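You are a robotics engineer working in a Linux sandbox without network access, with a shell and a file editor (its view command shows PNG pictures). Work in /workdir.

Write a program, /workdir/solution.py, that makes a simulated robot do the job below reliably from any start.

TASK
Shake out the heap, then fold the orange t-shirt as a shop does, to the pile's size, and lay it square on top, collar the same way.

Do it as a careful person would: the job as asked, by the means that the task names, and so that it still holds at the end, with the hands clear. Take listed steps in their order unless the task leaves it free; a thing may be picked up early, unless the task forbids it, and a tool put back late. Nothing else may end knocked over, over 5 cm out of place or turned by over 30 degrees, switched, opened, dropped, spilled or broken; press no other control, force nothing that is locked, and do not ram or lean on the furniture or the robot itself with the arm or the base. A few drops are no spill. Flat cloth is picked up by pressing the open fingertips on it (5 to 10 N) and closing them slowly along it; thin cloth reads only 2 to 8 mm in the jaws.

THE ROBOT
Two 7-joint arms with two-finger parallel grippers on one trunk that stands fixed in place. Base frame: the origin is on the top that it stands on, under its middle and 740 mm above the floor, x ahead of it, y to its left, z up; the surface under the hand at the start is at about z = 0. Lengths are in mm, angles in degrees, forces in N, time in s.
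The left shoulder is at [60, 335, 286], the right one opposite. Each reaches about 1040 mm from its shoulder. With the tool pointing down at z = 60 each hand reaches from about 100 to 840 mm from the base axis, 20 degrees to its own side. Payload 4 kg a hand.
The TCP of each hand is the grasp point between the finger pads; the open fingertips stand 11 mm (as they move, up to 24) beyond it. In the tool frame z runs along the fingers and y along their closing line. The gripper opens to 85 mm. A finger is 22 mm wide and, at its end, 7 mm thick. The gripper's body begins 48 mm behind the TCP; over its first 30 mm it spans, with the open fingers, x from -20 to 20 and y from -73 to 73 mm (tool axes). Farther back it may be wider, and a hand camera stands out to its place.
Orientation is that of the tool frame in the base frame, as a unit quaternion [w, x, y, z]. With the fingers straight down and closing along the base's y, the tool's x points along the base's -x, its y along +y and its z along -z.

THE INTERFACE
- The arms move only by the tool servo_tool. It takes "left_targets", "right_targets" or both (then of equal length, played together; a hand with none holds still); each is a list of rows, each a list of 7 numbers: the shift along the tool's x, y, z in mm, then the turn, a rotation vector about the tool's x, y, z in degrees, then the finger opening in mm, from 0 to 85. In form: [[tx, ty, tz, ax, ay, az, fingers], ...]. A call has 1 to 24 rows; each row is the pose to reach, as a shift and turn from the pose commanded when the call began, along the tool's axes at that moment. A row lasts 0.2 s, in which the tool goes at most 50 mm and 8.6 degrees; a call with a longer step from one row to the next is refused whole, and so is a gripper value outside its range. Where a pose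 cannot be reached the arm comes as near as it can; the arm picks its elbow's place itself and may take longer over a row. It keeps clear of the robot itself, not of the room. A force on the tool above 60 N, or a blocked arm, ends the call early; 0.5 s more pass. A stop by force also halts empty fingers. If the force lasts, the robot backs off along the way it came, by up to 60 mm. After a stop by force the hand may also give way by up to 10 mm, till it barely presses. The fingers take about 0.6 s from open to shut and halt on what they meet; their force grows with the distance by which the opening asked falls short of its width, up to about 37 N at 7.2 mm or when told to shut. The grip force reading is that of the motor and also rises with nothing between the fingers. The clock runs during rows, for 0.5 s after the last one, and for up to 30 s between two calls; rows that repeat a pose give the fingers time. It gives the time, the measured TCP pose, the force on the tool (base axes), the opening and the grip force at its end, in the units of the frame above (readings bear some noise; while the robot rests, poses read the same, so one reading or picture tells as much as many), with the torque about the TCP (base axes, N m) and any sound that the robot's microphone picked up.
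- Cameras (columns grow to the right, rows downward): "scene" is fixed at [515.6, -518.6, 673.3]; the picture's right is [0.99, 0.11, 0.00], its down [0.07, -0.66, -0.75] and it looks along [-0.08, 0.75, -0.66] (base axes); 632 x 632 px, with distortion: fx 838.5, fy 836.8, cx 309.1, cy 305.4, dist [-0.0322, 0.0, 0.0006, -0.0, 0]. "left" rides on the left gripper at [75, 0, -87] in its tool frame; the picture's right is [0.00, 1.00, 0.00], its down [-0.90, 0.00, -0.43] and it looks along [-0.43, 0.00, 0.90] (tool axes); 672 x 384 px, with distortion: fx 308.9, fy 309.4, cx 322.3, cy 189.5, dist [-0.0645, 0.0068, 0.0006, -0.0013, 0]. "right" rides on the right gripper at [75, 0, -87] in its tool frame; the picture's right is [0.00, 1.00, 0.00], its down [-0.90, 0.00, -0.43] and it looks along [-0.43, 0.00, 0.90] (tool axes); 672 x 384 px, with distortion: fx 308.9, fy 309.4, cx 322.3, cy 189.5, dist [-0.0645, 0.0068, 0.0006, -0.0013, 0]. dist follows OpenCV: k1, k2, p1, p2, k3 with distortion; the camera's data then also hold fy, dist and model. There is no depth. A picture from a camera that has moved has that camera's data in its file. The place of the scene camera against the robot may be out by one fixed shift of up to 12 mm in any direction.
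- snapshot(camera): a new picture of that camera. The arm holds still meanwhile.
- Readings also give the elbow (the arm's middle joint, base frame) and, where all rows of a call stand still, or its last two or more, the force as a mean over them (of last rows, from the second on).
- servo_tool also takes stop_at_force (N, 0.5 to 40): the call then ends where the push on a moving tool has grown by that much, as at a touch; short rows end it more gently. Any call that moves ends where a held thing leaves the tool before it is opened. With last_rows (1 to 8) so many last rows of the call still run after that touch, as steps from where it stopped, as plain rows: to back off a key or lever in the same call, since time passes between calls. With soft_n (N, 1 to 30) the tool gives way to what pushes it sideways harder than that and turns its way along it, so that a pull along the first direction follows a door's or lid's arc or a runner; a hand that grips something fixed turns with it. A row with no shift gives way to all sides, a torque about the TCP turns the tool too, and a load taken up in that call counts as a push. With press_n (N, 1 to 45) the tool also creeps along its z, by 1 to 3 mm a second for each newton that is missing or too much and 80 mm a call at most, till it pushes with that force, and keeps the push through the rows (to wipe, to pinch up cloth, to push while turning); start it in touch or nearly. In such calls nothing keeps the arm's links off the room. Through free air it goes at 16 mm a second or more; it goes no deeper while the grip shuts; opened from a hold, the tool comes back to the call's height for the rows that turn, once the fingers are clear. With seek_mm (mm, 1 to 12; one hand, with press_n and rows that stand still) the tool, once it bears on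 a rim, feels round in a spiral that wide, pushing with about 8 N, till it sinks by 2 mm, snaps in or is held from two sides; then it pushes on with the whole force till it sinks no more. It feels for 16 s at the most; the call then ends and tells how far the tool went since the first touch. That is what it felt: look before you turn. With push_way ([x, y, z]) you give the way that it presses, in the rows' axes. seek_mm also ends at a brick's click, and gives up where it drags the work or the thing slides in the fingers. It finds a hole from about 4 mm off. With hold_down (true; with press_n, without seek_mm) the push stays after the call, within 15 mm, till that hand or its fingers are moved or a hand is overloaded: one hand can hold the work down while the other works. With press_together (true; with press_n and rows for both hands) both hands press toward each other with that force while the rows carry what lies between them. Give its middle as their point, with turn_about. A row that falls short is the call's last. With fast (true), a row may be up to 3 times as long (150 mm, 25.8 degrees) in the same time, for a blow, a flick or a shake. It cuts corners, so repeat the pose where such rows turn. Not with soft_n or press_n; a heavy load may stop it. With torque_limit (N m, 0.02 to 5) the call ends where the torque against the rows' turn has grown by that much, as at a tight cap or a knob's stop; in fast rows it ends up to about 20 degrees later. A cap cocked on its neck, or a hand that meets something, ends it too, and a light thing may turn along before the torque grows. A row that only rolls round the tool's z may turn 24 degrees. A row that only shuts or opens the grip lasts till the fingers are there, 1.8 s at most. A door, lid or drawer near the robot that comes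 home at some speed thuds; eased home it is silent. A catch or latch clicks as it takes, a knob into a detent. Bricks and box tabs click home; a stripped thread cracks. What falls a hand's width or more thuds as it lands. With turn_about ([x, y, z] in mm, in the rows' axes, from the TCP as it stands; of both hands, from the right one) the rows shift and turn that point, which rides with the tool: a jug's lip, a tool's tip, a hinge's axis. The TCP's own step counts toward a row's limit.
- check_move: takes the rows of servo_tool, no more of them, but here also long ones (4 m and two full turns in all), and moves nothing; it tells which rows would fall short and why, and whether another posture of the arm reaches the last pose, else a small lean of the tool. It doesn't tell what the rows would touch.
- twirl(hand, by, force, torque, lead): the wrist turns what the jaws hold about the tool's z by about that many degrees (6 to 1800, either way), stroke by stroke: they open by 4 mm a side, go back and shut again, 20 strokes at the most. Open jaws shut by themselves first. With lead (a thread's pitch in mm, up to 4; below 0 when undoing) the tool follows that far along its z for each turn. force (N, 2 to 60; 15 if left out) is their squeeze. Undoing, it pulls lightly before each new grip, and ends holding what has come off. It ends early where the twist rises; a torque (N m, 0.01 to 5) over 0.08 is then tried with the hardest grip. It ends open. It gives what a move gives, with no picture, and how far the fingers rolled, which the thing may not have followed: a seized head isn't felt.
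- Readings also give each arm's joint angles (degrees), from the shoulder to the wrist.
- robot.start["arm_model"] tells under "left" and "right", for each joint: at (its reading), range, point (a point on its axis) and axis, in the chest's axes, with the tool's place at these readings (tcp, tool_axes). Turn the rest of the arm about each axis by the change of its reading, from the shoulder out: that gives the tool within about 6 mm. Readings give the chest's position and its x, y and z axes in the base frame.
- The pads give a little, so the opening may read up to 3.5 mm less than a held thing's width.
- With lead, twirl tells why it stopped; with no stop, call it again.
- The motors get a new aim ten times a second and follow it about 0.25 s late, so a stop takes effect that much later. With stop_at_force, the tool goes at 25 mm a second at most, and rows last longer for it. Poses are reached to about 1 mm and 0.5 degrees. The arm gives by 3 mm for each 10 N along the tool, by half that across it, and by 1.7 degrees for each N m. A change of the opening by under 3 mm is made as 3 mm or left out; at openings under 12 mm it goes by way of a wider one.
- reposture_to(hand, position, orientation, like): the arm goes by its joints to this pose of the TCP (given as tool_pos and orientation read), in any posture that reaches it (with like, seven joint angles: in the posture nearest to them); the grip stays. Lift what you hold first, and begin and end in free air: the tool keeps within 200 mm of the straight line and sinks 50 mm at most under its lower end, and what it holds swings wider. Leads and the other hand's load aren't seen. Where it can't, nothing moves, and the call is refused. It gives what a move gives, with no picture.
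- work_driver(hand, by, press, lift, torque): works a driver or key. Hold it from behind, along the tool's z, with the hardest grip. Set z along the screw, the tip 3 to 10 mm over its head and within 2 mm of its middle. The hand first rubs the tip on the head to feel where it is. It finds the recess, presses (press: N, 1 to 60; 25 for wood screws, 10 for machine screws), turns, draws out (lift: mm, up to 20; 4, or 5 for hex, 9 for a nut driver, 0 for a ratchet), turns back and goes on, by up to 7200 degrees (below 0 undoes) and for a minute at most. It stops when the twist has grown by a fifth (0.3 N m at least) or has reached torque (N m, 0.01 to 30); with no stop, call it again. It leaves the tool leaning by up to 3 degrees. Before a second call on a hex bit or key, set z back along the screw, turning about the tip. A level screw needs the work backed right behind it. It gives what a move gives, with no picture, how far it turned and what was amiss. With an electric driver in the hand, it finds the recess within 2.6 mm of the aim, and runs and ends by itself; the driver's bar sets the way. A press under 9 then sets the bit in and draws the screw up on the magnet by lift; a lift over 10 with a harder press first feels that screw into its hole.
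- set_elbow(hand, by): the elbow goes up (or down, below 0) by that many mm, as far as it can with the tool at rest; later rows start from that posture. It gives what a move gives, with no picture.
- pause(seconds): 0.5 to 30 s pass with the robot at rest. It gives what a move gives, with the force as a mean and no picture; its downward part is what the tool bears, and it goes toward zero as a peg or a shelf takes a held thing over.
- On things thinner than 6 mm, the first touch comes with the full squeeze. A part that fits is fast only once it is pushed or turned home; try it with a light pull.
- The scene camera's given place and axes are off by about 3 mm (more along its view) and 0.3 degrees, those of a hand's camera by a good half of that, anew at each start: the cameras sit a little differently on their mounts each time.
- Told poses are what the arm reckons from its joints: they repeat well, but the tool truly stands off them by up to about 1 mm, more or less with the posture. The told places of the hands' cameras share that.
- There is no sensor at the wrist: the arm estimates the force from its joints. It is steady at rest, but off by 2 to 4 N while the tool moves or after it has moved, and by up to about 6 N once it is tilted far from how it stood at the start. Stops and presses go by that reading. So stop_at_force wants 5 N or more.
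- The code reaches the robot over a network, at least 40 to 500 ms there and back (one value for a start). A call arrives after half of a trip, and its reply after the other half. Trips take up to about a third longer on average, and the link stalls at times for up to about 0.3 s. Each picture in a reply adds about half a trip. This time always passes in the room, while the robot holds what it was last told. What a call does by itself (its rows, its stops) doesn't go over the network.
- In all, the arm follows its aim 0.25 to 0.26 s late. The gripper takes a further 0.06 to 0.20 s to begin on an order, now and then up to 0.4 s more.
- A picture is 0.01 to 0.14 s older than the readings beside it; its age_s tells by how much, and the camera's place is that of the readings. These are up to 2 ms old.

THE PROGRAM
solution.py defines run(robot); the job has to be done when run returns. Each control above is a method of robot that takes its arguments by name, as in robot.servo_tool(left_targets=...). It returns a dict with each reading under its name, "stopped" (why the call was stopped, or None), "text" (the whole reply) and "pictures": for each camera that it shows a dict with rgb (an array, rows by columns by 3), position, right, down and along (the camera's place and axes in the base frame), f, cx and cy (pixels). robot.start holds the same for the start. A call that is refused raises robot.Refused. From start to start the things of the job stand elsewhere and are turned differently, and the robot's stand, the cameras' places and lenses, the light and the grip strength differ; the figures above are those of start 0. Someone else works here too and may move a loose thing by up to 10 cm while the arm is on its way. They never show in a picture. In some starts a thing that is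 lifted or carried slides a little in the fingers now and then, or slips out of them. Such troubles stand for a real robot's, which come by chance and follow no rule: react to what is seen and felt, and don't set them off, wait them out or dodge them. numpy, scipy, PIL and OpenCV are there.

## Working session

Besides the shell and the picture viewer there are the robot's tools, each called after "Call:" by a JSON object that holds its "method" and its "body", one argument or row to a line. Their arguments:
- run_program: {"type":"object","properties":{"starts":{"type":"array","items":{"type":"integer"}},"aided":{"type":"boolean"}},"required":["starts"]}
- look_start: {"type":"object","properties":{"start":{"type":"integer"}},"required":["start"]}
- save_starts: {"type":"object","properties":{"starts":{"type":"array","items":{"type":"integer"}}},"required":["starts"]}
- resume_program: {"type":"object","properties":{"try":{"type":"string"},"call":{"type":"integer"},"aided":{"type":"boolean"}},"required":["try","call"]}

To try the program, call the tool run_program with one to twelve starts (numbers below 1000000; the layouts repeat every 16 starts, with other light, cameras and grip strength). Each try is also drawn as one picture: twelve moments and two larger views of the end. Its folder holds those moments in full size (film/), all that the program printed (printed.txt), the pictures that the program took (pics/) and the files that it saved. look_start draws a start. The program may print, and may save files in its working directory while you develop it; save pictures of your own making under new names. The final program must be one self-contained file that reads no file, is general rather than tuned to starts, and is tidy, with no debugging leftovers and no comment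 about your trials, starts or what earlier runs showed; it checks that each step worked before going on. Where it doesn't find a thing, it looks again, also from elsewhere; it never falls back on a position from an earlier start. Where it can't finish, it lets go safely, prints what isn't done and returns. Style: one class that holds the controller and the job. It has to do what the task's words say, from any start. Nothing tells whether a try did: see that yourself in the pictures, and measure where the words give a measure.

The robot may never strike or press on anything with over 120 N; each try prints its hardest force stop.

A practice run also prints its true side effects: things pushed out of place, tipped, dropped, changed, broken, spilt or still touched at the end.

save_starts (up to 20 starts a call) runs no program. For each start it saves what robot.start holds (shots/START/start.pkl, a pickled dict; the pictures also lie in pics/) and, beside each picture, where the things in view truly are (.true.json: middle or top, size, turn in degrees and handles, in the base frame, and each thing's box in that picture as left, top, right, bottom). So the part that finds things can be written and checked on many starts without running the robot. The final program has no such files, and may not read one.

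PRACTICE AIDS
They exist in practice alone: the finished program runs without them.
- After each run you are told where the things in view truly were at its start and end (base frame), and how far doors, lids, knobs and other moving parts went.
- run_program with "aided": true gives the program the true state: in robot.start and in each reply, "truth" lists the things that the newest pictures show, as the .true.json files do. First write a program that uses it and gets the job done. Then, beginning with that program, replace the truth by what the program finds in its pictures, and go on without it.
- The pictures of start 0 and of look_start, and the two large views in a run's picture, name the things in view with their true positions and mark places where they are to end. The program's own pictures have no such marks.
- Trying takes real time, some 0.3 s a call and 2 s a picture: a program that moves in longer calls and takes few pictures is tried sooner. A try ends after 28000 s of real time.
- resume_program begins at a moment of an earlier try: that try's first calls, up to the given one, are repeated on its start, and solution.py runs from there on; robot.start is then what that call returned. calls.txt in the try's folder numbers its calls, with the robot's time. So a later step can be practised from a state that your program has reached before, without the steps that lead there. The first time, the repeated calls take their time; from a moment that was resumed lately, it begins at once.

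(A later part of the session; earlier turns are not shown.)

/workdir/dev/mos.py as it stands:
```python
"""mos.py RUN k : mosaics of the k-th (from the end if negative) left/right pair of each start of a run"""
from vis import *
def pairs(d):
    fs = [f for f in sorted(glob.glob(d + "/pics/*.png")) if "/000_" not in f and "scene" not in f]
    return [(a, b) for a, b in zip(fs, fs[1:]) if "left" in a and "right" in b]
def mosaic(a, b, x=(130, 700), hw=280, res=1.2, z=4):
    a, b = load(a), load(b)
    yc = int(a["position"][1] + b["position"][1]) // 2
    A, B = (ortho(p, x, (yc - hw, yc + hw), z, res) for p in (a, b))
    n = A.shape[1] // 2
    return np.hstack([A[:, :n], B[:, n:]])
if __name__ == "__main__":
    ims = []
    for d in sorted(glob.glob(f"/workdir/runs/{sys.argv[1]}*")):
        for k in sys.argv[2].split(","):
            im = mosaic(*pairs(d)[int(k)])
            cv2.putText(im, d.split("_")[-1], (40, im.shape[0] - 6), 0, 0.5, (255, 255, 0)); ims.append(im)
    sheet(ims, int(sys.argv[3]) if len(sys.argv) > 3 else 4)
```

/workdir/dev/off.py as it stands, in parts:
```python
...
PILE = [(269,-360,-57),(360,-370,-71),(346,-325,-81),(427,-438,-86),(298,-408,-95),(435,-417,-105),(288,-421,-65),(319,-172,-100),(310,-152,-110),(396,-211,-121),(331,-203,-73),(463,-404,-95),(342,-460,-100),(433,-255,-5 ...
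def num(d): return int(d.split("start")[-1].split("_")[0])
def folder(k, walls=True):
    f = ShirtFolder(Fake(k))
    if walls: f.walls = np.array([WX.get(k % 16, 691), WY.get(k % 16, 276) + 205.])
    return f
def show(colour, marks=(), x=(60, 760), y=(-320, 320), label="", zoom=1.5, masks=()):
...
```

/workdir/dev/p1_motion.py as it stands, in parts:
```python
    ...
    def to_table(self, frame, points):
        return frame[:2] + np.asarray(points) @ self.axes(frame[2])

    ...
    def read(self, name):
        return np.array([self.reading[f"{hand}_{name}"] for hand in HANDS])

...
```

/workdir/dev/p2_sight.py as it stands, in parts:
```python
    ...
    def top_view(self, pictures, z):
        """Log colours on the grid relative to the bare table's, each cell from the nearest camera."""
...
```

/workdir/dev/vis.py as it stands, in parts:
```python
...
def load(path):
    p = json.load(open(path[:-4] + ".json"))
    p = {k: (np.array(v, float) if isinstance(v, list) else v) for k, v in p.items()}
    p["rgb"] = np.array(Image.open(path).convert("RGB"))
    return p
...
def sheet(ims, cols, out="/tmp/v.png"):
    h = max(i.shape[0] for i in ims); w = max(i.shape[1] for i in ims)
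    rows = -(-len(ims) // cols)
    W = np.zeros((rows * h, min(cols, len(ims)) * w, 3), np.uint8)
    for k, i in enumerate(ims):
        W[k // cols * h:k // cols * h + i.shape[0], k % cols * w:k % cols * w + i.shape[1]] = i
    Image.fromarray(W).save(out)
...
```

Call:
{"method": "run_program", "body": {
  "starts": [32,33,34,35,36,37,38,39,40,41,42,43],
  "aided": true
}}

```text
start 32: the program ran to its end; ended at 127 s after 60 calls; force stops 0; side effects: club tee is still touched; picture: runs/010_start32/film.png
truly, at the start (base frame, mm): orange t-shirt middle [576.0, -36.0, 32.0], its own corners (two of the hem, then the upper outer ends) [[497.0, -29.0, 1.0], [570.0, -32.0, 1.0], [611.0, -141.0, 1.0], [532.0, 48.0, 1.0]], the middle of its top edge [656.0, -70.0, 5.0], 21% lying open; yellow plug middle [394.0, 276.0, 6.0], turned -1.0 degrees; yellow plug middle [436.0, 276.0, 6.0], turned -179.0 degrees; blue plug middle [361.0, 276.0, 6.0], turned -179.0 degrees; blue plug middle [319.0, 276.0, 6.0], turned -1.0 degrees; black plug middle [286.0, 276.0, 6.0], turned -179.0 degrees; yellow lead middle [415.0, 358.0, 3.0]; blue lead middle [340.0, 358.0, 3.0]; black plug middle [244.0, 276.0, 6.0], turned -1.0 degrees; black lead middle [265.0, 358.0, 3.0]; red plug middle [211.0, 276.0, 6.0], turned -179.0 degrees; folded orange t-shirt middle [269.0, -360.0, 31.0], turned -57.0 degrees; folded orange t-shirt middle [274.0, -355.0, 10.0], turned -60.0 degrees; red plug middle [169.0, 276.0, 6.0], turned -1.0 degrees; red lead middle [190.0, 358.0, 3.0]
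truly, at the end (base frame, mm): orange t-shirt middle [321.0, -283.0, 152.0], its own corners (two of the hem, then the upper outer ends) [[256.0, -153.0, 257.0], [327.0, -344.0, 276.0], [287.0, -265.0, 126.0], [312.0, -276.0, 160.0]], the middle of its top edge [335.0, -366.0, 177.0], 16% lying open; folded orange t-shirt middle [269.0, -360.0, 31.0], turned -57.0 degrees; folded orange t-shirt middle [274.0, -355.0, 10.0], turned -60.0 degrees

start 33: the program ran to its end; ended at 171 s after 64 calls; force stops 0; side effects: none; picture: runs/010_start33/film.png
truly, at the start (base frame, mm): orange t-shirt middle [531.0, -15.0, 32.0], its own corners (two of the hem, then the upper outer ends) [[452.0, -10.0, 1.0], [525.0, -11.0, 1.0], [568.0, -120.0, 1.0], [486.0, 68.0, 1.0]], the middle of its top edge [612.0, -48.0, 5.0], 21% lying open; folded orange t-shirt middle [360.0, -370.0, 31.0], turned -71.0 degrees; folded orange t-shirt middle [369.0, -360.0, 10.0], turned -73.0 degrees; yellow plug middle [436.0, 276.0, 6.0], turned -179.0 degrees; yellow plug middle [394.0, 276.0, 6.0], turned -1.0 degrees; blue plug middle [361.0, 276.0, 6.0], turned -179.0 degrees; blue plug middle [319.0, 276.0, 6.0], turned -1.0 degrees; black plug middle [286.0, 276.0, 6.0], turned -179.0 degrees; yellow lead middle [415.0, 358.0, 3.0]; blue lead middle [340.0, 358.0, 3.0]; black lead middle [265.0, 358.0, 3.0]
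truly, at the end (base frame, mm): orange t-shirt middle [351.0, -331.0, 43.0], its own corners (two of the hem, then the upper outer ends) [[394.0, -198.0, 4.0], [478.0, -284.0, 20.0], [339.0, -428.0, 59.0], [274.0, -283.0, 43.0]], the middle of its top edge [448.0, -330.0, 57.0], 34% lying open; folded orange t-shirt middle [360.0, -370.0, 31.0], turned -71.0 degrees

start 34: the program ran to its end; ended at 124 s after 52 calls; force stops 0; side effects: none; picture: runs/010_start34/film.png
truly, at the start (base frame, mm): orange t-shirt middle [597.0, 95.0, 32.0], its own corners (two of the hem, then the upper outer ends) [[520.0, 117.0, 1.0], [592.0, 100.0, 1.0], [611.0, -15.0, 1.0], [570.0, 186.0, 1.0]], the middle of its top edge [669.0, 46.0, 5.0], 21% lying open; folded orange t-shirt middle [346.0, -325.0, 31.0], turned -81.0 degrees; folded orange t-shirt middle [357.0, -314.0, 10.0], turned -84.0 degrees; blue plug middle [369.0, 326.0, 6.0], turned -1.0 degrees; blue plug middle [411.0, 326.0, 6.0], turned -179.0 degrees; black plug middle [336.0, 326.0, 6.0], turned -179.0 degrees; yellow plug middle [444.0, 326.0, 6.0], turned -1.0 degrees; black plug middle [294.0, 326.0, 6.0], turned -1.0 degrees; yellow plug middle [486.0, 326.0, 6.0], turned -179.0 degrees; red plug middle [261.0, 326.0, 6.0], turned -179.0 degrees; blue lead middle [390.0, 408.0, 3.0]; black lead middle [315.0, 408.0, 3.0]; yellow lead middle [465.0, 408.0, 3.0]; red lead middle [240.0, 408.0, 3.0]
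truly, at the end (base frame, mm): orange t-shirt middle [523.0, 28.0, 6.0], its own corners (two of the hem, then the upper outer ends) [[618.0, 280.0, 15.0], [440.0, 77.0, 2.0], [656.0, -206.0, 7.0], [317.0, 130.0, 8.0]], the middle of its top edge [422.0, -112.0, 2.0], 68% lying open; yellow plug middle [486.0, 326.0, 6.0], turned -179.0 degrees; yellow plug middle [444.0, 326.0, 6.0], turned -1.0 degrees; yellow lead middle [465.0, 408.0, 3.0]; blue plug middle [411.0, 326.0, 6.0], turned -179.0 degrees; blue plug middle [369.0, 326.0, 6.0], turned -1.0 degrees; blue lead middle [390.0, 408.0, 3.0]; black plug middle [336.0, 326.0, 6.0], turned -179.0 degrees; folded orange t-shirt middle [346.0, -325.0, 31.0], turned -81.0 degrees; black plug middle [294.0, 326.0, 6.0], turned -1.0 degrees; black lead middle [315.0, 408.0, 3.0]; red plug middle [261.0, 326.0, 6.0], turned -179.0 degrees; red plug middle [219.0, 326.0, 6.0], turned -1.0 degrees; red lead middle [240.0, 408.0, 3.0]

start 35: the program ran to its end; ended at 192 s after 70 calls; force stops 0; side effects: none; picture: runs/010_start35/film.png
truly, at the start (base frame, mm): orange t-shirt middle [562.0, -40.0, 32.0], its own corners (two of the hem, then the upper outer ends) [[483.0, -28.0, 1.0], [556.0, -35.0, 1.0], [590.0, -147.0, 1.0], [523.0, 47.0, 1.0]], the middle of its top edge [639.0, -78.0, 5.0], 21% lying open; yellow plug middle [394.0, 276.0, 6.0], turned -1.0 degrees; yellow plug middle [436.0, 276.0, 6.0], turned -179.0 degrees; blue plug middle [361.0, 276.0, 6.0], turned -179.0 degrees; blue plug middle [319.0, 276.0, 6.0], turned -1.0 degrees; black plug middle [286.0, 276.0, 6.0], turned -179.0 degrees; yellow lead middle [415.0, 358.0, 3.0]; blue lead middle [340.0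, 358.0, 3.0]; black plug middle [244.0, 276.0, 6.0], turned -1.0 degrees; red plug middle [211.0, 276.0, 6.0], turned -179.0 degrees; black lead middle [265.0, 358.0, 3.0]; red plug middle [169.0, 276.0, 6.0], turned -1.0 degrees; red lead middle [190.0, 358.0, 3.0]; folded orange t-shirt middle [427.0, -438.0, 31.0], turned -86.0 degrees; folded orange t-shirt middle [439.0, -431.0, 10.0], turned -88.0 degrees
truly, at the end (base frame, mm): orange t-shirt middle [414.0, -391.0, 42.0], its own corners (two of the hem, then the upper outer ends) [[442.0, -265.0, 12.0], [472.0, -292.0, 12.0], [419.0, -477.0, 55.0], [367.0, -381.0, 47.0]], the middle of its top edge [533.0, -431.0, 43.0], 37% lying open; folded orange t-shirt middle [427.0, -438.0, 31.0], turned -86.0 degrees

start 36: the program ran to its end; ended at 149 s after 64 calls; force stops 0; side effects: none; picture: runs/010_start36/film.png
truly, at the start (base frame, mm): orange t-shirt middle [557.0, -21.0, 32.0], its own corners (two of the hem, then the upper outer ends) [[478.0, -21.0, 1.0], [551.0, -17.0, 1.0], [602.0, -122.0, 1.0], [506.0, 59.0, 1.0]], the middle of its top edge [640.0, -48.0, 5.0], 21% lying open; yellow plug middle [436.0, 276.0, 6.0], turned -179.0 degrees; yellow plug middle [394.0, 276.0, 6.0], turned -1.0 degrees; blue plug middle [361.0, 276.0, 6.0], turned -179.0 degrees; blue plug middle [319.0, 276.0, 6.0], turned -1.0 degrees; black plug middle [286.0, 276.0, 6.0], turned -179.0 degrees; yellow lead middle [415.0, 358.0, 3.0]; folded orange t-shirt middle [298.0, -408.0, 31.0], turned -95.0 degrees; black plug middle [244.0, 276.0, 6.0], turned -1.0 degrees; blue lead middle [340.0, 358.0, 3.0]; folded orange t-shirt middle [308.0, -409.0, 10.0], turned -97.0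 degrees; red plug middle [211.0, 276.0, 6.0], turned -179.0 degrees; black lead middle [265.0, 358.0, 3.0]; red plug middle [169.0, 276.0, 6.0], turned -1.0 degrees; red lead middle [190.0, 358.0, 3.0]
truly, at the end (base frame, mm): orange t-shirt middle [282.0, -371.0, 56.0], its own corners (two of the hem, then the upper outer ends) [[378.0, -328.0, 43.0], [382.0, -311.0, 26.0], [272.0, -434.0, 59.0], [256.0, -392.0, 67.0]], the middle of its top edge [386.0, -405.0, 43.0], 27% lying open; folded orange t-shirt middle [298.0, -408.0, 31.0], turned -95.0 degrees; folded orange t-shirt middle [308.0, -409.0, 10.0], turned -97.0 degrees

start 37: the program ran to its end; ended at 175 s after 67 calls; force stops 0; side effects: none; picture: runs/010_start37/film.png
truly, at the start (base frame, mm): orange t-shirt middle [561.0, 63.0, 32.0], its own corners (two of the hem, then the upper outer ends) [[481.0, 55.0, 1.0], [554.0, 66.0, 1.0], [614.0, -34.0, 1.0], [503.0, 138.0, 1.0]], the middle of its top edge [645.0, 43.0, 5.0], 21% lying open; yellow plug middle [436.0, 276.0, 6.0], turned -179.0 degrees; yellow plug middle [394.0, 276.0, 6.0], turned -1.0 degrees; folded orange t-shirt middle [435.0, -417.0, 31.0], turned -105.0 degrees; blue plug middle [361.0, 276.0, 6.0], turned -179.0 degrees; blue plug middle [319.0, 276.0, 6.0], turned -1.0 degrees; folded orange t-shirt middle [444.0, -417.0, 10.0], turned -107.0 degrees; black plug middle [286.0, 276.0, 6.0], turned -179.0 degrees; yellow lead middle [415.0, 358.0, 3.0]; black plug middle [244.0, 276.0, 6.0], turned -1.0 degrees; blue lead middle [340.0, 358.0, 3.0]; red plug middle [211.0, 276.0, 6.0], turned -179.0 degrees; black lead middle [265.0, 358.0, 3.0]; red plug middle [169.0, 276.0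, 6.0], turned -1.0 degrees
truly, at the end (base frame, mm): orange t-shirt middle [416.0, -348.0, 42.0], its own corners (two of the hem, then the upper outer ends) [[549.0, -388.0, 49.0], [486.0, -502.0, 59.0], [403.0, -289.0, 38.0], [362.0, -323.0, 65.0]], the middle of its top edge [339.0, -212.0, 2.0], 43% lying open; folded orange t-shirt middle [435.0, -417.0, 31.0], turned -105.0 degrees; folded orange t-shirt middle [444.0, -417.0, 10.0], turned -107.0 degrees

start 38: the program ran to its end; ended at 126 s after 52 calls; force stops 0; side effects: none; picture: runs/010_start38/film.png
truly, at the start (base frame, mm): orange t-shirt middle [513.0, -63.0, 32.0], its own corners (two of the hem, then the upper outer ends) [[439.0, -92.0, 1.0], [506.0, -62.0, 1.0], [590.0, -142.0, 1.0], [437.0, -7.0, 1.0]], the middle of its top edge [600.0, -59.0, 5.0], 21% lying open; yellow plug middle [436.0, 226.0, 6.0], turned -179.0 degrees; yellow plug middle [394.0, 226.0, 6.0], turned -1.0 degrees; blue plug middle [361.0, 226.0, 6.0], turned -179.0 degrees; blue plug middle [319.0, 226.0, 6.0], turned -1.0 degrees; black plug middle [286.0, 226.0, 6.0], turned -179.0 degrees; yellow lead middle [415.0, 308.0, 3.0]; folded orange t-shirt middle [288.0, -421.0, 31.0], turned -65.0 degrees; blue lead middle [340.0, 308.0, 3.0]; folded orange t-shirt middle [295.0, -415.0, 10.0], turned -68.0 degrees; black lead middle [265.0, 308.0, 3.0]
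truly, at the end (base frame, mm): orange t-shirt middle [510.0, -35.0, 6.0], its own corners (two of the hem, then the upper outer ends) [[323.0, 134.0, 2.0], [299.0, -173.0, 11.0], [611.0, -279.0, 7.0], [600.0, 189.0, 6.0]], the middle of its top edge [506.0, -47.0, 6.0], 72% lying open; yellow plug middle [436.0, 226.0, 6.0], turned -179.0 degrees; yellow plug middle [394.0, 226.0, 6.0], turned -1.0 degrees; yellow lead middle [415.0, 308.0, 3.0]; blue plug middle [361.0, 226.0, 6.0], turned -179.0 degrees; blue plug middle [319.0, 226.0, 6.0], turned -1.0 degrees; blue lead middle [340.0, 308.0, 3.0]; black plug middle [286.0, 226.0, 6.0], turned -179.0 degrees; black plug middle [244.0, 226.0, 6.0], turned -1.0 degrees; black lead middle [265.0, 308.0, 3.0]; red plug middle [211.0, 226.0, 6.0], turned -179.0 degrees

start 39: the program ran to its end; ended at 190 s after 73 calls; force stops 0; side effects: none; picture: runs/010_start39/film.png
truly, at the start (base frame, mm): orange t-shirt middle [602.0, 296.0, 32.0], its own corners (two of the hem, then the upper outer ends) [[525.0, 273.0, 1.0], [594.0, 298.0, 1.0], [673.0, 211.0, 1.0], [530.0, 358.0, 1.0]], the middle of its top edge [689.0, 294.0, 5.0], 21% lying open; yellow plug middle [444.0, 526.0, 6.0], turned -1.0 degrees; blue plug middle [411.0, 526.0, 6.0], turned -179.0 degrees; yellow plug middle [486.0, 526.0, 6.0], turned -179.0 degrees; blue plug middle [369.0, 526.0, 6.0], turned -1.0 degrees; black plug middle [336.0, 526.0, 6.0], turned -179.0 degrees; folded orange t-shirt middle [319.0, -172.0, 31.0], turned -100.0 degrees; black plug middle [294.0, 526.0, 6.0], turned -1.0 degrees; folded orange t-shirt middle [329.0, -175.0, 10.0], turned -102.0 degrees; yellow lead middle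 [465.0, 608.0, 3.0]; blue lead middle [390.0, 608.0, 3.0]; black lead middle [315.0, 608.0, 3.0]
truly, at the end (base frame, mm): orange t-shirt middle [286.0, -186.0, 62.0], its own corners (two of the hem, then the upper outer ends) [[384.0, -166.0, 54.0], [368.0, -208.0, 68.0], [293.0, -149.0, 56.0], [312.0, -205.0, 71.0]], the middle of its top edge [307.0, -241.0, 88.0], 26% lying open; folded orange t-shirt middle [319.0, -172.0, 31.0], turned -100.0 degrees; folded orange t-shirt middle [329.0, -175.0, 10.0], turned -102.0 degrees

start 40: the program ran to its end; ended at 45 s after 16 calls; force stops 0; side effects: club tee is still touched; picture: runs/010_start40/film.png
truly, at the start (base frame, mm): orange t-shirt middle [470.0, 251.0, 32.0], its own corners (two of the hem, then the upper outer ends) [[393.0, 229.0, 1.0], [463.0, 253.0, 1.0], [540.0, 165.0, 1.0], [399.0, 314.0, 1.0]], the middle of its top edge [557.0, 247.0, 5.0], 20% lying open; folded orange t-shirt middle [310.0, -152.0, 31.0], turned -110.0 degrees; folded orange t-shirt middle [319.0, -149.0, 10.0], turned -113.0 degrees; yellow plug middle [336.0, 476.0, 6.0], turned -179.0 degrees; yellow plug middle [294.0, 476.0, 6.0], turned -1.0 degrees; yellow lead middle [315.0, 558.0, 3.0]; blue plug middle [261.0, 476.0, 6.0], turned -179.0 degrees; blue plug middle [219.0, 476.0, 6.0], turned -1.0 degrees; blue lead middle [240.0, 558.0, 3.0]; black plug middle [186.0, 476.0, 6.0], turned -179.0 degrees
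truly, at the end (base frame, mm): orange t-shirt middle [404.0, 233.0, 33.0], its own corners (two of the hem, then the upper outer ends) [[248.0, 391.0, 3.0], [239.0, 83.0, 2.0], [464.0, 20.0, 81.0], [447.0, 411.0, 89.0]], the middle of its top edge [423.0, 210.0, 2.0], 56% lying open; yellow plug middle [336.0, 476.0, 6.0], turned -179.0 degrees; yellow plug middle [294.0, 476.0, 6.0], turned -1.0 degrees; blue plug middle [261.0, 476.0, 6.0], turned -179.0 degrees; yellow lead middle [315.0, 558.0, 3.0]; folded orange t-shirt middle [319.0, -149.0, 10.0], turned -113.0 degrees; folded orange t-shirt middle [310.0, -152.0, 31.0], turned -110.0 degrees; blue plug middle [219.0, 476.0, 6.0], turned -1.0 degrees; blue lead middle [240.0, 558.0, 3.0]; black plug middle [186.0, 476.0, 6.0], turned -179.0 degrees; black plug middle [144.0, 476.0, 6.0], turned -1.0 degrees; black lead middle [165.0, 558.0, 3.0]; red plug middle [111.0, 476.0, 6.0], turned -179.0 degrees; red plug middle [69.0, 476.0, 6.0], turned -1.0 degrees; red lead middle [90.0, 558.0, 3.0]

start 41: the program ran to its end; ended at 137 s after 52 calls; force stops 0; side effects: none; picture: runs/010_start41/film.png
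truly, at the start (base frame, mm): orange t-shirt middle [544.0, 249.0, 32.0], its own corners (two of the hem, then the upper outer ends) [[465.0, 255.0, 1.0], [538.0, 253.0, 1.0], [581.0, 144.0, 1.0], [499.0, 332.0, 1.0]], the middle of its top edge [624.0, 216.0, 5.0], 21% lying open; folded orange t-shirt middle [396.0, -211.0, 31.0], turned -121.0 degrees; folded orange t-shirt middle [404.0, -208.0, 10.0], turned -123.0 degrees; yellow plug middle [436.0, 476.0, 6.0], turned -179.0 degrees; yellow plug middle [394.0, 476.0, 6.0], turned -1.0 degrees; blue plug middle [361.0, 476.0, 6.0], turned -179.0 degrees; yellow lead middle [415.0, 558.0, 3.0]; blue plug middle [319.0, 476.0, 6.0], turned -1.0 degrees; blue lead middle [340.0, 558.0, 3.0]; black plug middle [286.0, 476.0, 6.0], turned -179.0 degrees; black plug middle [244.0, 476.0, 6.0], turned -1.0 degrees; black lead middle [265.0, 558.0, 3.0]; red plug middle [211.0, 476.0, 6.0], turned -179.0 degrees; red lead middle [190.0, 558.0, 3.0]
truly, at the end (base frame, mm): orange t-shirt middle [550.0, 154.0, 9.0], its own corners (two of the hem, then the upper outer ends) [[606.0, 421.0, 8.0], [409.0, 242.0, 2.0], [610.0, -33.0, 11.0], [377.0, 183.0, 16.0]], the middle of its top edge [531.0, -22.0, 2.0], 55% lying open; yellow plug middle [436.0, 476.0, 6.0], turned -179.0 degrees; yellow plug middle [394.0, 476.0, 6.0], turned -1.0 degrees; yellow lead middle [415.0, 558.0, 3.0]; blue plug middle [361.0, 476.0, 6.0], turned -179.0 degrees; folded orange t-shirt middle [404.0, -208.0, 10.0], turned -123.0 degrees; folded orange t-shirt middle [396.0, -211.0, 31.0], turned -121.0 degrees; blue plug middle [319.0, 476.0, 6.0], turned -1.0 degrees; blue lead middle [340.0, 558.0, 3.0]; black plug middle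 [286.0, 476.0, 6.0], turned -179.0 degrees; black plug middle [244.0, 476.0, 6.0], turned -1.0 degrees; black lead middle [265.0, 558.0, 3.0]; red plug middle [211.0, 476.0, 6.0], turned -179.0 degrees

start 42: the program ran to its end; ended at 186 s after 74 calls; force stops 0; side effects: none; picture: runs/010_start42/film.png
truly, at the start (base frame, mm): orange t-shirt middle [466.0, 149.0, 32.0], its own corners (two of the hem, then the upper outer ends) [[389.0, 168.0, 1.0], [461.0, 154.0, 1.0], [485.0, 40.0, 1.0], [436.0, 239.0, 1.0]], the middle of its top edge [540.0, 103.0, 5.0], 21% lying open; folded orange t-shirt middle [331.0, -203.0, 31.0], turned -73.0 degrees; yellow plug middle [386.0, 426.0, 6.0], turned -179.0 degrees; folded orange t-shirt middle [341.0, -192.0, 10.0], turned -76.0 degrees; yellow plug middle [344.0, 426.0, 6.0], turned -1.0 degrees; blue plug middle [311.0, 426.0, 6.0], turned -179.0 degrees; blue plug middle [269.0, 426.0, 6.0], turned -1.0 degrees; yellow lead middle [365.0, 508.0, 3.0]; blue lead middle [290.0, 508.0, 3.0]
truly, at the end (base frame, mm): orange t-shirt middle [308.0, -240.0, 61.0], its own corners (two of the hem, then the upper outer ends) [[377.0, -168.0, 58.0], [397.0, -213.0, 50.0], [282.0, -276.0, 95.0], [208.0, -291.0, 40.0]], the middle of its top edge [370.0, -308.0, 25.0], 29% lying open; folded orange t-shirt middle [331.0, -203.0, 31.0], turned -73.0 degrees; folded orange t-shirt middle [341.0, -192.0, 10.0], turned -76.0 degrees

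start 43: the program ran to its end; ended at 93 s after 42 calls; force stops 0; side effects: none; picture: runs/010_start43/film.png
truly, at the start (base frame, mm): orange t-shirt middle [603.0, -19.0, 32.0], its own corners (two of the hem, then the upper outer ends) [[531.0, -52.0, 1.0], [596.0, -18.0, 1.0], [686.0, -93.0, 1.0], [524.0, 33.0, 1.0]], the middle of its top edge [690.0, -10.0, 5.0], 20% lying open; blue plug middle [411.0, 226.0, 6.0], turned -179.0 degrees; yellow plug middle [444.0, 226.0, 6.0], turned -1.0 degrees; blue plug middle [369.0, 226.0, 6.0], turned -1.0 degrees; yellow plug middle [486.0, 226.0, 6.0], turned -179.0 degrees; black plug middle [336.0, 226.0, 6.0], turned -179.0 degrees; black plug middle [294.0, 226.0, 6.0], turned -1.0 degrees; blue lead middle [390.0, 308.0, 3.0]; yellow lead middle [465.0, 308.0, 3.0]; red plug middle [261.0, 226.0, 6.0], turned -179.0 degrees; black lead middle [315.0, 308.0, 3.0]; folded orange t-shirt middle [463.0, -404.0, 31.0], turned -95.0 degrees; red plug middle [219.0, 226.0, 6.0], turned -1.0 degrees; folded orange t-shirt middle [473.0, -406.0, 10.0], turned -98.0 degrees; red lead middle [240.0, 308.0, 3.0]
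truly, at the end (base frame, mm): orange t-shirt middle [385.0, -52.0, 7.0], its own corners (two of the hem, then the upper outer ends) [[591.0, -3.0, 22.0], [603.0, -80.0, 18.0], [315.0, -266.0, 1.0], [313.0, 148.0, 7.0]], the middle of its top edge [180.0, -61.0, 6.0], 74% lying open; black plug middle [294.0, 226.0, 6.0], turned -1.0 degrees; red plug middle [261.0, 226.0, 6.0], turned -179.0 degrees; black plug middle [336.0, 226.0, 6.0], turned -179.0 degrees; blue plug middle [369.0, 226.0, 6.0], turned -1.0 degrees; red plug middle [219.0, 226.0, 6.0], turned -1.0 degrees; blue plug middle [411.0, 226.0, 6.0], turned -179.0 degrees; yellow plug middle [444.0, 226.0, 6.0], turned -1.0 degrees; black lead middle [315.0, 308.0, 3.0]; red lead middle [240.0, 308.0, 3.0]; blue lead middle [390.0, 308.0, 3.0]; yellow plug middle [486.0, 226.0, 6.0], turned -179.0 degrees; folded orange t-shirt middle [463.0, -404.0, 31.0], turned -95.0 degrees; folded orange t-shirt middle [473.0, -406.0, 10.0], turned -98.0 degrees; yellow lead middle [465.0, 308.0, 3.0]
```

```bash
cd /workdir/dev; cat > sm.sh <<'E'
#!/bin/bash
# sm.sh RUN pattern
for d in /workdir/runs/$1*; do echo "== ${d##*_}"; grep -E "$2" $d/log.txt | sed -E 's/np.float64//g; s/array//g; s/hand out of reach, approached as far as the arm can//g; s/; the commanded pose is now the measured one//; s/\(1 is at the shoulder\)//g; s/ +/ /g; s/\[[0-9]+s t=/[/' | cut -c1-${3:-260}; done
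E
bash sm.sh 010 "STOP|Error|survey"
cat > stage.py <<'E'
"""stage.py RUN tag[,tag] [cols]: top views of the picture pair just before each log line that starts with tag (tag:k = only k-th)"""
from off import *
import re
ims=[]
sel=sys.argv[4].split(",") if len(sys.argv)>4 else None
for d in sorted(glob.glob(f"/workdir/runs/{sys.argv[1]}*"),key=lambda d:(d.split("/")[-1][:3],num(d))):
    if sel and str(num(d)) not in sel: continue
    f=folder(num(d)); L=open(d+"/log.txt").read().split("\n")
    files=[x for x in sorted(glob.glob(d+"/pics/*.png")) if "/000_" not in x]
    for tag in sys.argv[2].split(","):
        name,*k=tag.split(":"); hits=[]; n=0
        for l in L:
            if re.match(r"#\d+ snap",l): n+=1
            if l.startswith(name+" "): hits.append(n)
        if k: hits=hits[int(k[0]):][:1]
        for n in hits:
            fs=[x for x in files[n-2:n] if "scene" not in x]
            if name=="final": fs=fs[-1:]
            pics=[load(x) for x in fs]
            z={"final":55,"packet":12,"strip":8}.get(name,4)
            c,_=f.top_view(pics,z); m=np.mean([p["position"][:2] for p in pics],axis=0)
            hx,hy={"strip":(250,150),"packet":(160,150),"final":(180,180)}.get(name,(260,270))
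            marks=[]
            if name=="final":
                p=PILE[num(d)%16]; m=np.array(p[:2]); marks=[f.to_table(np.array([p[0],p[1],p[2]+90.]),np.array([[1,1],[1,-1],[-1,-1],[-1,1]])*[114.5,94.5])]
            ims.append(show(c,marks,x=(m[0]-hx,m[0]+hx),y=(m[1]-hy,m[1]+hy),zoom={"final":1.8,"packet":1.8}.get(name,1.3),label=f"{num(d)} {tag}"))
sheet(ims,int(sys.argv[3]) if len(sys.argv)>3 else 6)
E
python3 stage.py 010 hem:1,hem:2 6
```

```text
== start32
#1 [2.6] servo survey/look n=7 | 350,142,461 F0,1,0 w85.2 E73,332,706 J77,-9,96,64 | 350,-162,461 F1,0,0 w85.2 E66,-338,707 J78,-8,97,66 
#4 [5.5] servo survey/measure_pile/look_at_pile n=5 | 380,12,430 F-1,-1,1 w85.2 E150,291,695 J70,-6,88,49 | 242,-437,430 F0,1,-1 w85.2 E7,-300,702 J93,-9,104,131 
survey [694. 488.] [ 265.3 -356.4 32.4] [223.6 186.1] 39.51305144680142 [600. 17.3 0. ]
#60 [126.9] servo stack n=19 | 288,-168,283 F0,-1,1 w5.2 E105,139,658 J77,-12,68,13 | 334,-315,283 F1,1,-2 w2.9 E63,-336,707 J113,-9,73,-58 STOP left : row 9 (row 9: the arm would meet the other arm; short by 17.0 mm and 1.0 degrees)
 raise RuntimeError(trouble)
RuntimeError: left 
== start33
#1 [2.6] servo survey/look n=7 | 350,128,461 F-1,0,-2 w85.1 E80,334,706 J76,-8,96,60 | 350,-175,461 F-1,-4,-1 w85.1 E59,-337,707 J79,-9,97,70 
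#4 [6.8] servo survey/measure_pile/look_at_pile n=5 | 380,12,431 F-2,-2,1 w85.1 E156,299,694 J70,-4,88,47 | 340,-438,431 F-3,-2,1 w85.1 E71,-347,706 J82,-11,101,120 
survey [694. 484.] [ 357.5 -363.5 18.4] [223.3 184.7] 36.42609699987635 [600. -2. 0.]
== start34
#1 [5.0] servo survey/look n=16 | 351,226,461 F-1,-2,1 w85.1 E47,337,707 J80,-8,99,79 | 350,-79,461 F0,-1,-2 w85.1 E108,-322,704 J72,-6,96,52 
#4 [7.8] servo survey/measure_pile/look_at_pile n=6 | 380,52,431 F0,0,0 w85.1 E79,190,683 J73,-30,97,77 | 322,-399,430 F-1,-3,-2 w85.1 E41,-331,706 J88,-11,101,116 
survey [744. 540.] [ 343.4 -323. 9.2] [224. 184.] 37.14110961322786 [600. 36.3 0. ]
 raise RuntimeError("the shirt did not come to lie open")
RuntimeError: the shirt did not come to lie open
== start35
#1 [2.7] servo survey/look n=7 | 350,179,461 F-1,0,0 w85.1 E59,336,707 J79,-9,98,70 | 350,-124,461 F0,-2,0 w85.1 E81,-327,706 J76,-8,96,61 
#4 [7.5] servo survey/measure_pile/look_at_pile n=6 | 411,-57,431 F-1,0,-1 w85.1 E223,257,667 J55,5,92,38 | 412,-507,431 F1,-2,-1 w85.1 E176,-373,688 J66,-18,107,130 
survey [696. 490.] [ 426.3 -431.1 2.5] [224. 185.6] 34.20279737693244 [600. -8.3 0. ]
== start36
#1 [2.6] servo survey/look n=7 | 350,112,461 F0,0,-1 w85.2 E85,323,706 J76,-9,96,59 | 350,-191,461 F1,0,-1 w85.2 E55,-335,707 J79,-10,98,73 
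#4 [5.5] servo survey/measure_pile/look_at_pile n=5 | 380,-22,430 F-2,0,0 w85.2 E157,266,690 J66,-7,89,46 | 270,-471,431 F2,1,1 w85.2 E44,-323,706 J88,-9,104,133 
survey [692. 484.] [ 296.5 -403.8 -5.2] [223.3 184.9] 36.76113712327846 [600. -7.1 0. ]
== start37
#1 [2.6] servo survey/look n=7 | 350,156,461 F1,-1,0 w85.1 E67,335,707 J78,-9,97,66 | 350,-148,460 F0,-1,-1 w85.1 E71,-334,706 J78,-9,96,64 
#4 [6.5] servo survey/measure_pile/look_at_pile n=6 | 419,-31,431 F0,0,0 w85.1 E206,262,675 J58,-1,91,44 | 418,-482,430 F1,1,-1 w85.1 E157,-382,692 J68,-14,104,122 
survey [692. 484.] [ 435.2 -412.3 -14. ] [224.6 184.3] 38.77448387666387 [600. -7.5 0. ]
== start38
#1 [2.7] servo survey/look n=7 | 350,88,462 F0,-2,2 w85.3 E91,309,705 J74,-9,96,57 | 350,-216,461 F1,0,1 w85.3 E47,-325,707 J79,-11,99,79 
#4 [6.8] servo survey/measure_pile/look_at_pile n=5 | 380,-47,430 F0,-1,0 w85.3 E153,235,685 J63,-12,90,47 | 264,-495,431 F0,0,0 w85.3 E54,-331,707 J85,-8,104,138 
survey [694. 436.] [ 285.1 -417.9 24.9] [224.2 184.1] 38.47384913522584 [600. -41.7 0. ]
 raise RuntimeError("the shirt did not come to lie open")
RuntimeError: the shirt did not come to lie open
== start39
#1 [5.2] servo survey/look n=15 | 350,363,461 F1,0,-1 w85.1 E70,518,663 J79,18,105,69 | 350,59,461 F2,2,0 w85.1 E142,-214,682 J55,-12,99,43 
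#4 [8.1] servo survey/measure_pile/look_at_pile n=5 | 380,218,431 F0,0,0 w85.1 E120,457,682 J82,10,92,57 | 294,-231,431 F2,0,-2 w85.1 E-2,-401,696 J95,-6,92,72 
survey [744. 738.] [ 319.3 -165.8 -9.2] [224.8 183.9] 35.18020198114187 [600. 200.7 0. ]
== start40
#1 [5.3] servo survey/look n=15 | 350,381,461 F-1,-1,0 w85.3 E64,519,662 J78,18,106,72 | 350,77,461 F0,1,0 w85.3 E148,-201,676 J52,-12,99,42 
#4 [8.3] servo survey/measure_pile/look_at_pile n=5 | 379,238,431 F-1,0,0 w85.3 E112,462,682 J83,10,93,60 | 285,-212,431 F-1,1,-1 w85.3 E-3,-406,695 J96,-7,92,67 
survey [594. 688.] [ 309.4 -148. -21.8] [223.2 186.1] 34.712445561141074 [532. 216.6 0. ]
#16 [44.5] servo shake_out/spread_by_ends/shake_and_lay n=24 | 445,412,123 F-2,-2,1 w2.4 E257,296,657 J111,-16,45,176 | 470,20,98 F2,1,0 w4.1 E379,-247,547 J82,40,63,110 STOP left : row 22 (row 22: joint 1, 7 at its end ; short by 35.0 mm and 3.0 degrees)
 raise RuntimeError(trouble)
RuntimeError: left 
== start41
#1 [5.2] servo survey/look n=15 | 350,381,461 F0,3,0 w85.2 E71,531,656 J78,19,106,69 | 350,77,460 F-2,-1,2 w85.2 E152,-204,676 J52,-10,99,40 
#4 [9.7] servo survey/measure_pile/look_at_pile n=6 | 384,178,431 F0,2,1 w85.2 E142,442,683 J81,10,91,52 | 384,-272,430 F0,-1,2 w85.2 E71,-332,706 J85,-13,95,92 
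survey [698. 690.] [ 400. -211.8 -29.7] [224. 183.8] 33.97718505230657 [600. 184.4 0. ]
 raise RuntimeError("the shirt did not come to lie open")
RuntimeError: the shirt did not come to lie open
== start42
#1 [2.9] servo survey/look n=8 | 350,313,461 F-2,-1,-1 w85.3 E47,308,706 J80,-12,103,100 | 350,9,461 F0,-1,1 w85.3 E112,-237,693 J64,-15,97,51 
#4 [6.0] servo survey/measure_pile/look_at_pile n=5 | 380,173,431 F-2,1,-1 w85.3 E105,392,700 J81,-1,90,62 | 310,-276,431 F0,-1,1 w85.3 E8,-423,693 J94,-2,94,76 
survey [644. 638.] [ 329.6 -203.4 17.2] [223.6 182.6] 33.095325214694924 [560. 148.6 0. ]
== start43
#1 [2.5] servo survey/look n=7 | 350,148,461 F-1,0,-1 w85.2 E71,333,706 J78,-9,97,64 | 350,-156,461 F0,-2,0 w85.2 E68,-335,707 J78,-9,97,66 
#4 [5.1] servo survey/measure_pile/look_at_pile n=6 | 451,-24,430 F0,0,0 w85.2 E224,251,665 J53,-2,94,48 | 451,-474,431 F0,-2,0 w85.2 E180,-392,684 J63,-13,105,118 
survey [746. 432.] [ 464.9 -402. -4.8] [223.4 184.9] 37.882257846788775 [600. -50.9 0. ]
 raise RuntimeError("a cuff was missed")
RuntimeError: a cuff was missed
```

View /tmp/v.png

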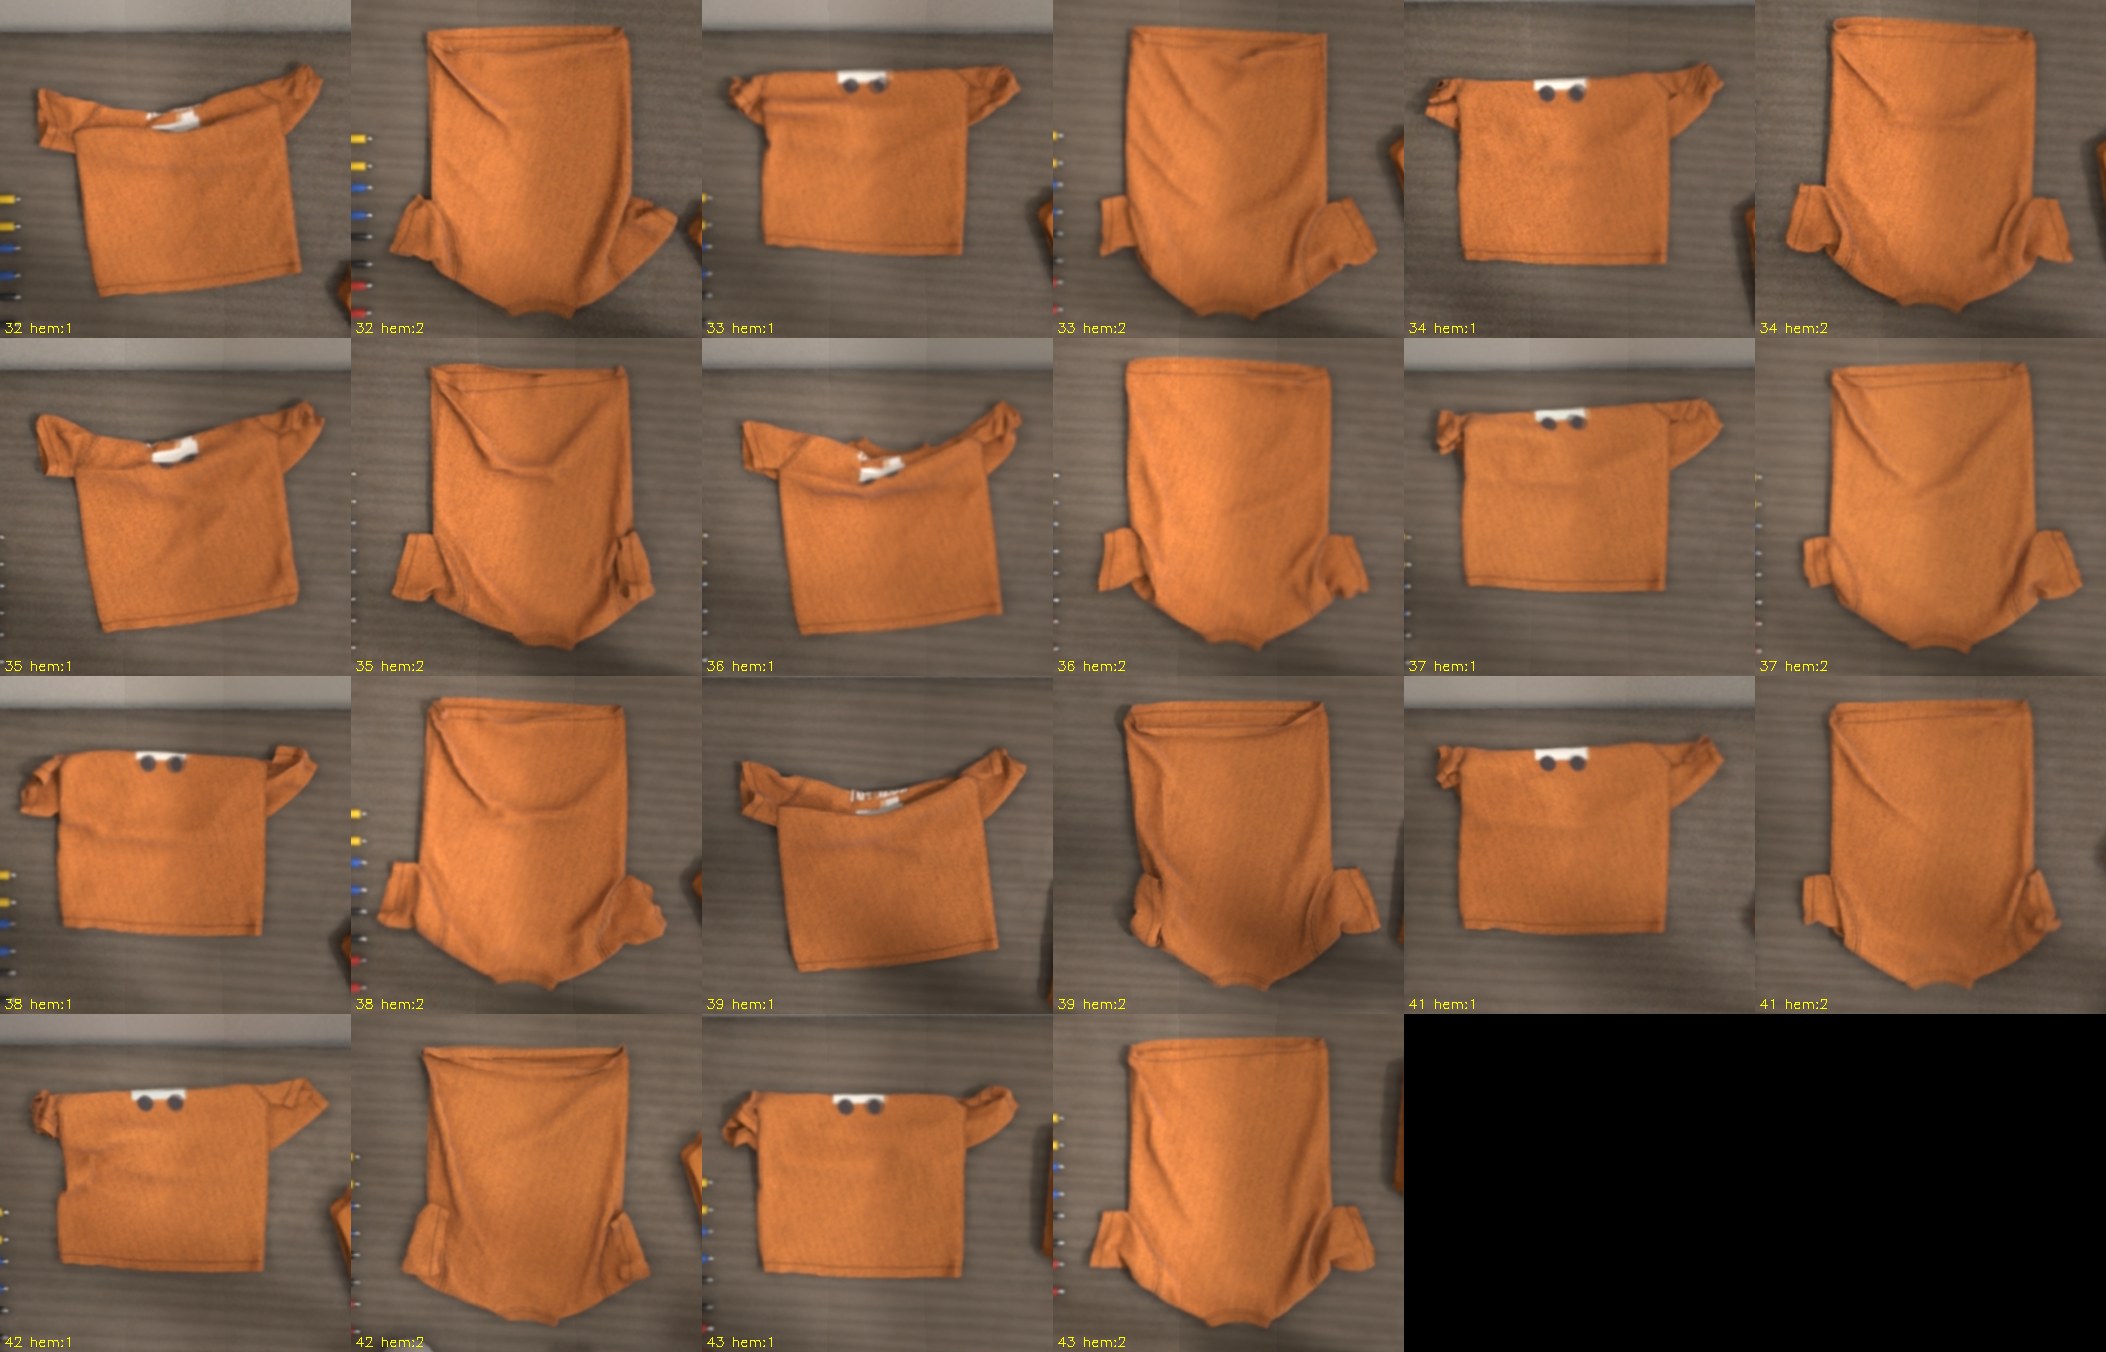

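```bash
cd /workdir/dev; for d in ../runs/010*; do if [ $(grep -c "snap scene" $d/log.txt) = 2 ]; then echo "final x" >> $d/log.txt; fi; done; bash sm.sh 010 "^(cuffs|strip|packet|collar|\{)" 170 | sed "s/'//g" | grep -v -E "^=="; python3 stage.py 010 strip,packet,final 6 32,33,35,36,37,39,42
```

```text
{shut: 4, hemslide: 0, hemfirst: 0, dF: -2, shift: 10, half: hem, short: 20, gap: 44, slide: 0.5}
cuffs [-309.5 -309.8] [199.3 206.8]
strip [600. 23.8 4.3] 434.452172108127 172.86269654902125 [[100.0, 111.0], [104.0, 103.0], [79.0, 89.0], [87.0, 82.0], [95.0, 77.0]]
collar -354.2274921813751
packet [355. 12. 0.] [214. 248.] 0.7674856798311728
{shut: 4, hemslide: 1, hemfirst: 0, dF: -2, shift: 10, half: collar, short: 20, gap: 44, slide: 1}
cuffs [-303.2 -311.3] [175.3 221.2]
strip [588.3 -1. -0.5] 423.91544181436615 161.0551954315074 [[85.0, 83.0], [82.0, 82.0], [73.0, 77.0], [80.0, 78.0], [84.0, 78.0]]
packet [515.8 2.4 -1.4] [234.9 186.7] 0.9240047297184433
{shut: 4, hemslide: 0, hemfirst: 1, dF: 2, shift: 10, half: hem, short: 20, gap: 44, slide: 0}
{shut: 4, hemslide: 1, hemfirst: 1, dF: 2, shift: 10, half: collar, short: 20, gap: 44, slide: 0.5}
cuffs [-306.9 -322.9] [198.8 167.1]
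strip [610.9 -11.8 1.5] 430.5087927473378 182.2290247504847 [[84.0, 82.0], [91.0, 92.0], [93.0, 93.0], [90.0, 90.0], [89.0, 91.0]]
packet [520.2 -13. 1.5] [222. 205.4] 0.9166219497798038
{shut: 4, hemslide: 0, hemfirst: 0, dF: -2, shift: 10, half: collar, short: 20, gap: 44, slide: 1}
cuffs [-309.6 -317.9] [183.2 198.9]
strip [591.8 -24.6 -3.6] 413.2399760002671 161.62317907342353 [[106.0, 101.0], [97.0, 92.0], [78.0, 72.0], [78.0, 81.0], [74.0, 86.0]]
packet [493. -33.8 2.3] [206.9 228.2] 0.8234278101478764
{shut: 4, hemslide: 1, hemfirst: 0, dF: -2, shift: 10, half: hem, short: 20, gap: 44, slide: 0}
cuffs [-298. -312.] [189.5 208.4]
strip [582.6 -35.6 -3.8] 410.40736651291473 164.69350147037517 [[109.0, 114.0], [101.0, 105.0], [85.0, 72.0], [76.0, 83.0], [76.0, 87.0]]
collar -348.6144283340227
packet [338. -13. 0.] [208. 218.] 0.9068454481298518
{shut: 4, hemslide: 0, hemfirst: 1, dF: 2, shift: 10, half: hem, short: 20, gap: 44, slide: 0.5}
{shut: 4, hemslide: 1, hemfirst: 1, dF: 2, shift: 10, half: hem, short: 20, gap: 44, slide: 1}
cuffs [-328. -323.1] [155.8 197.8]
strip [606.3 207.9 5. ] 406.7115519528291 168.9303538128486 [[82.0, 78.0], [81.0, 85.0], [90.0, 89.0], [85.0, 84.0], [78.0, 83.0]]
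collar -356.2058458889252
packet [359.5 191.6 1.2] [216.8 182.9] 0.9059680859649447
{shut: 4, hemslide: 0, hemfirst: 0, dF: -2, shift: 10, half: hem, short: 20, gap: 44, slide: 0}
{shut: 4, hemslide: 1, hemfirst: 0, dF: -2, shift: 10, half: hem, short: 20, gap: 44, slide: 0.5}
{shut: 4, hemslide: 0, hemfirst: 1, dF: 2, shift: 10, half: hem, short: 20, gap: 44, slide: 1}
cuffs [-321. -321.8] [170.3 175.9]
strip [573.5 142.7 -0.6] 421.85984141514064 172.04069936836987 [[83.0, 87.0], [90.0, 92.0], [87.0, 85.0], [80.0, 80.0], [74.0, 86.0]]
collar -363.90177516949336
packet [319.5 145.3 0.7] [216.7 177.1] 0.927641110996165
{shut: 4, hemslide: 1, hemfirst: 1, dF: 2, shift: 10, half: collar, short: 20, gap: 44, slide: 0}
cuffs [-309.7 -310.4] [197.2 204.9]
```

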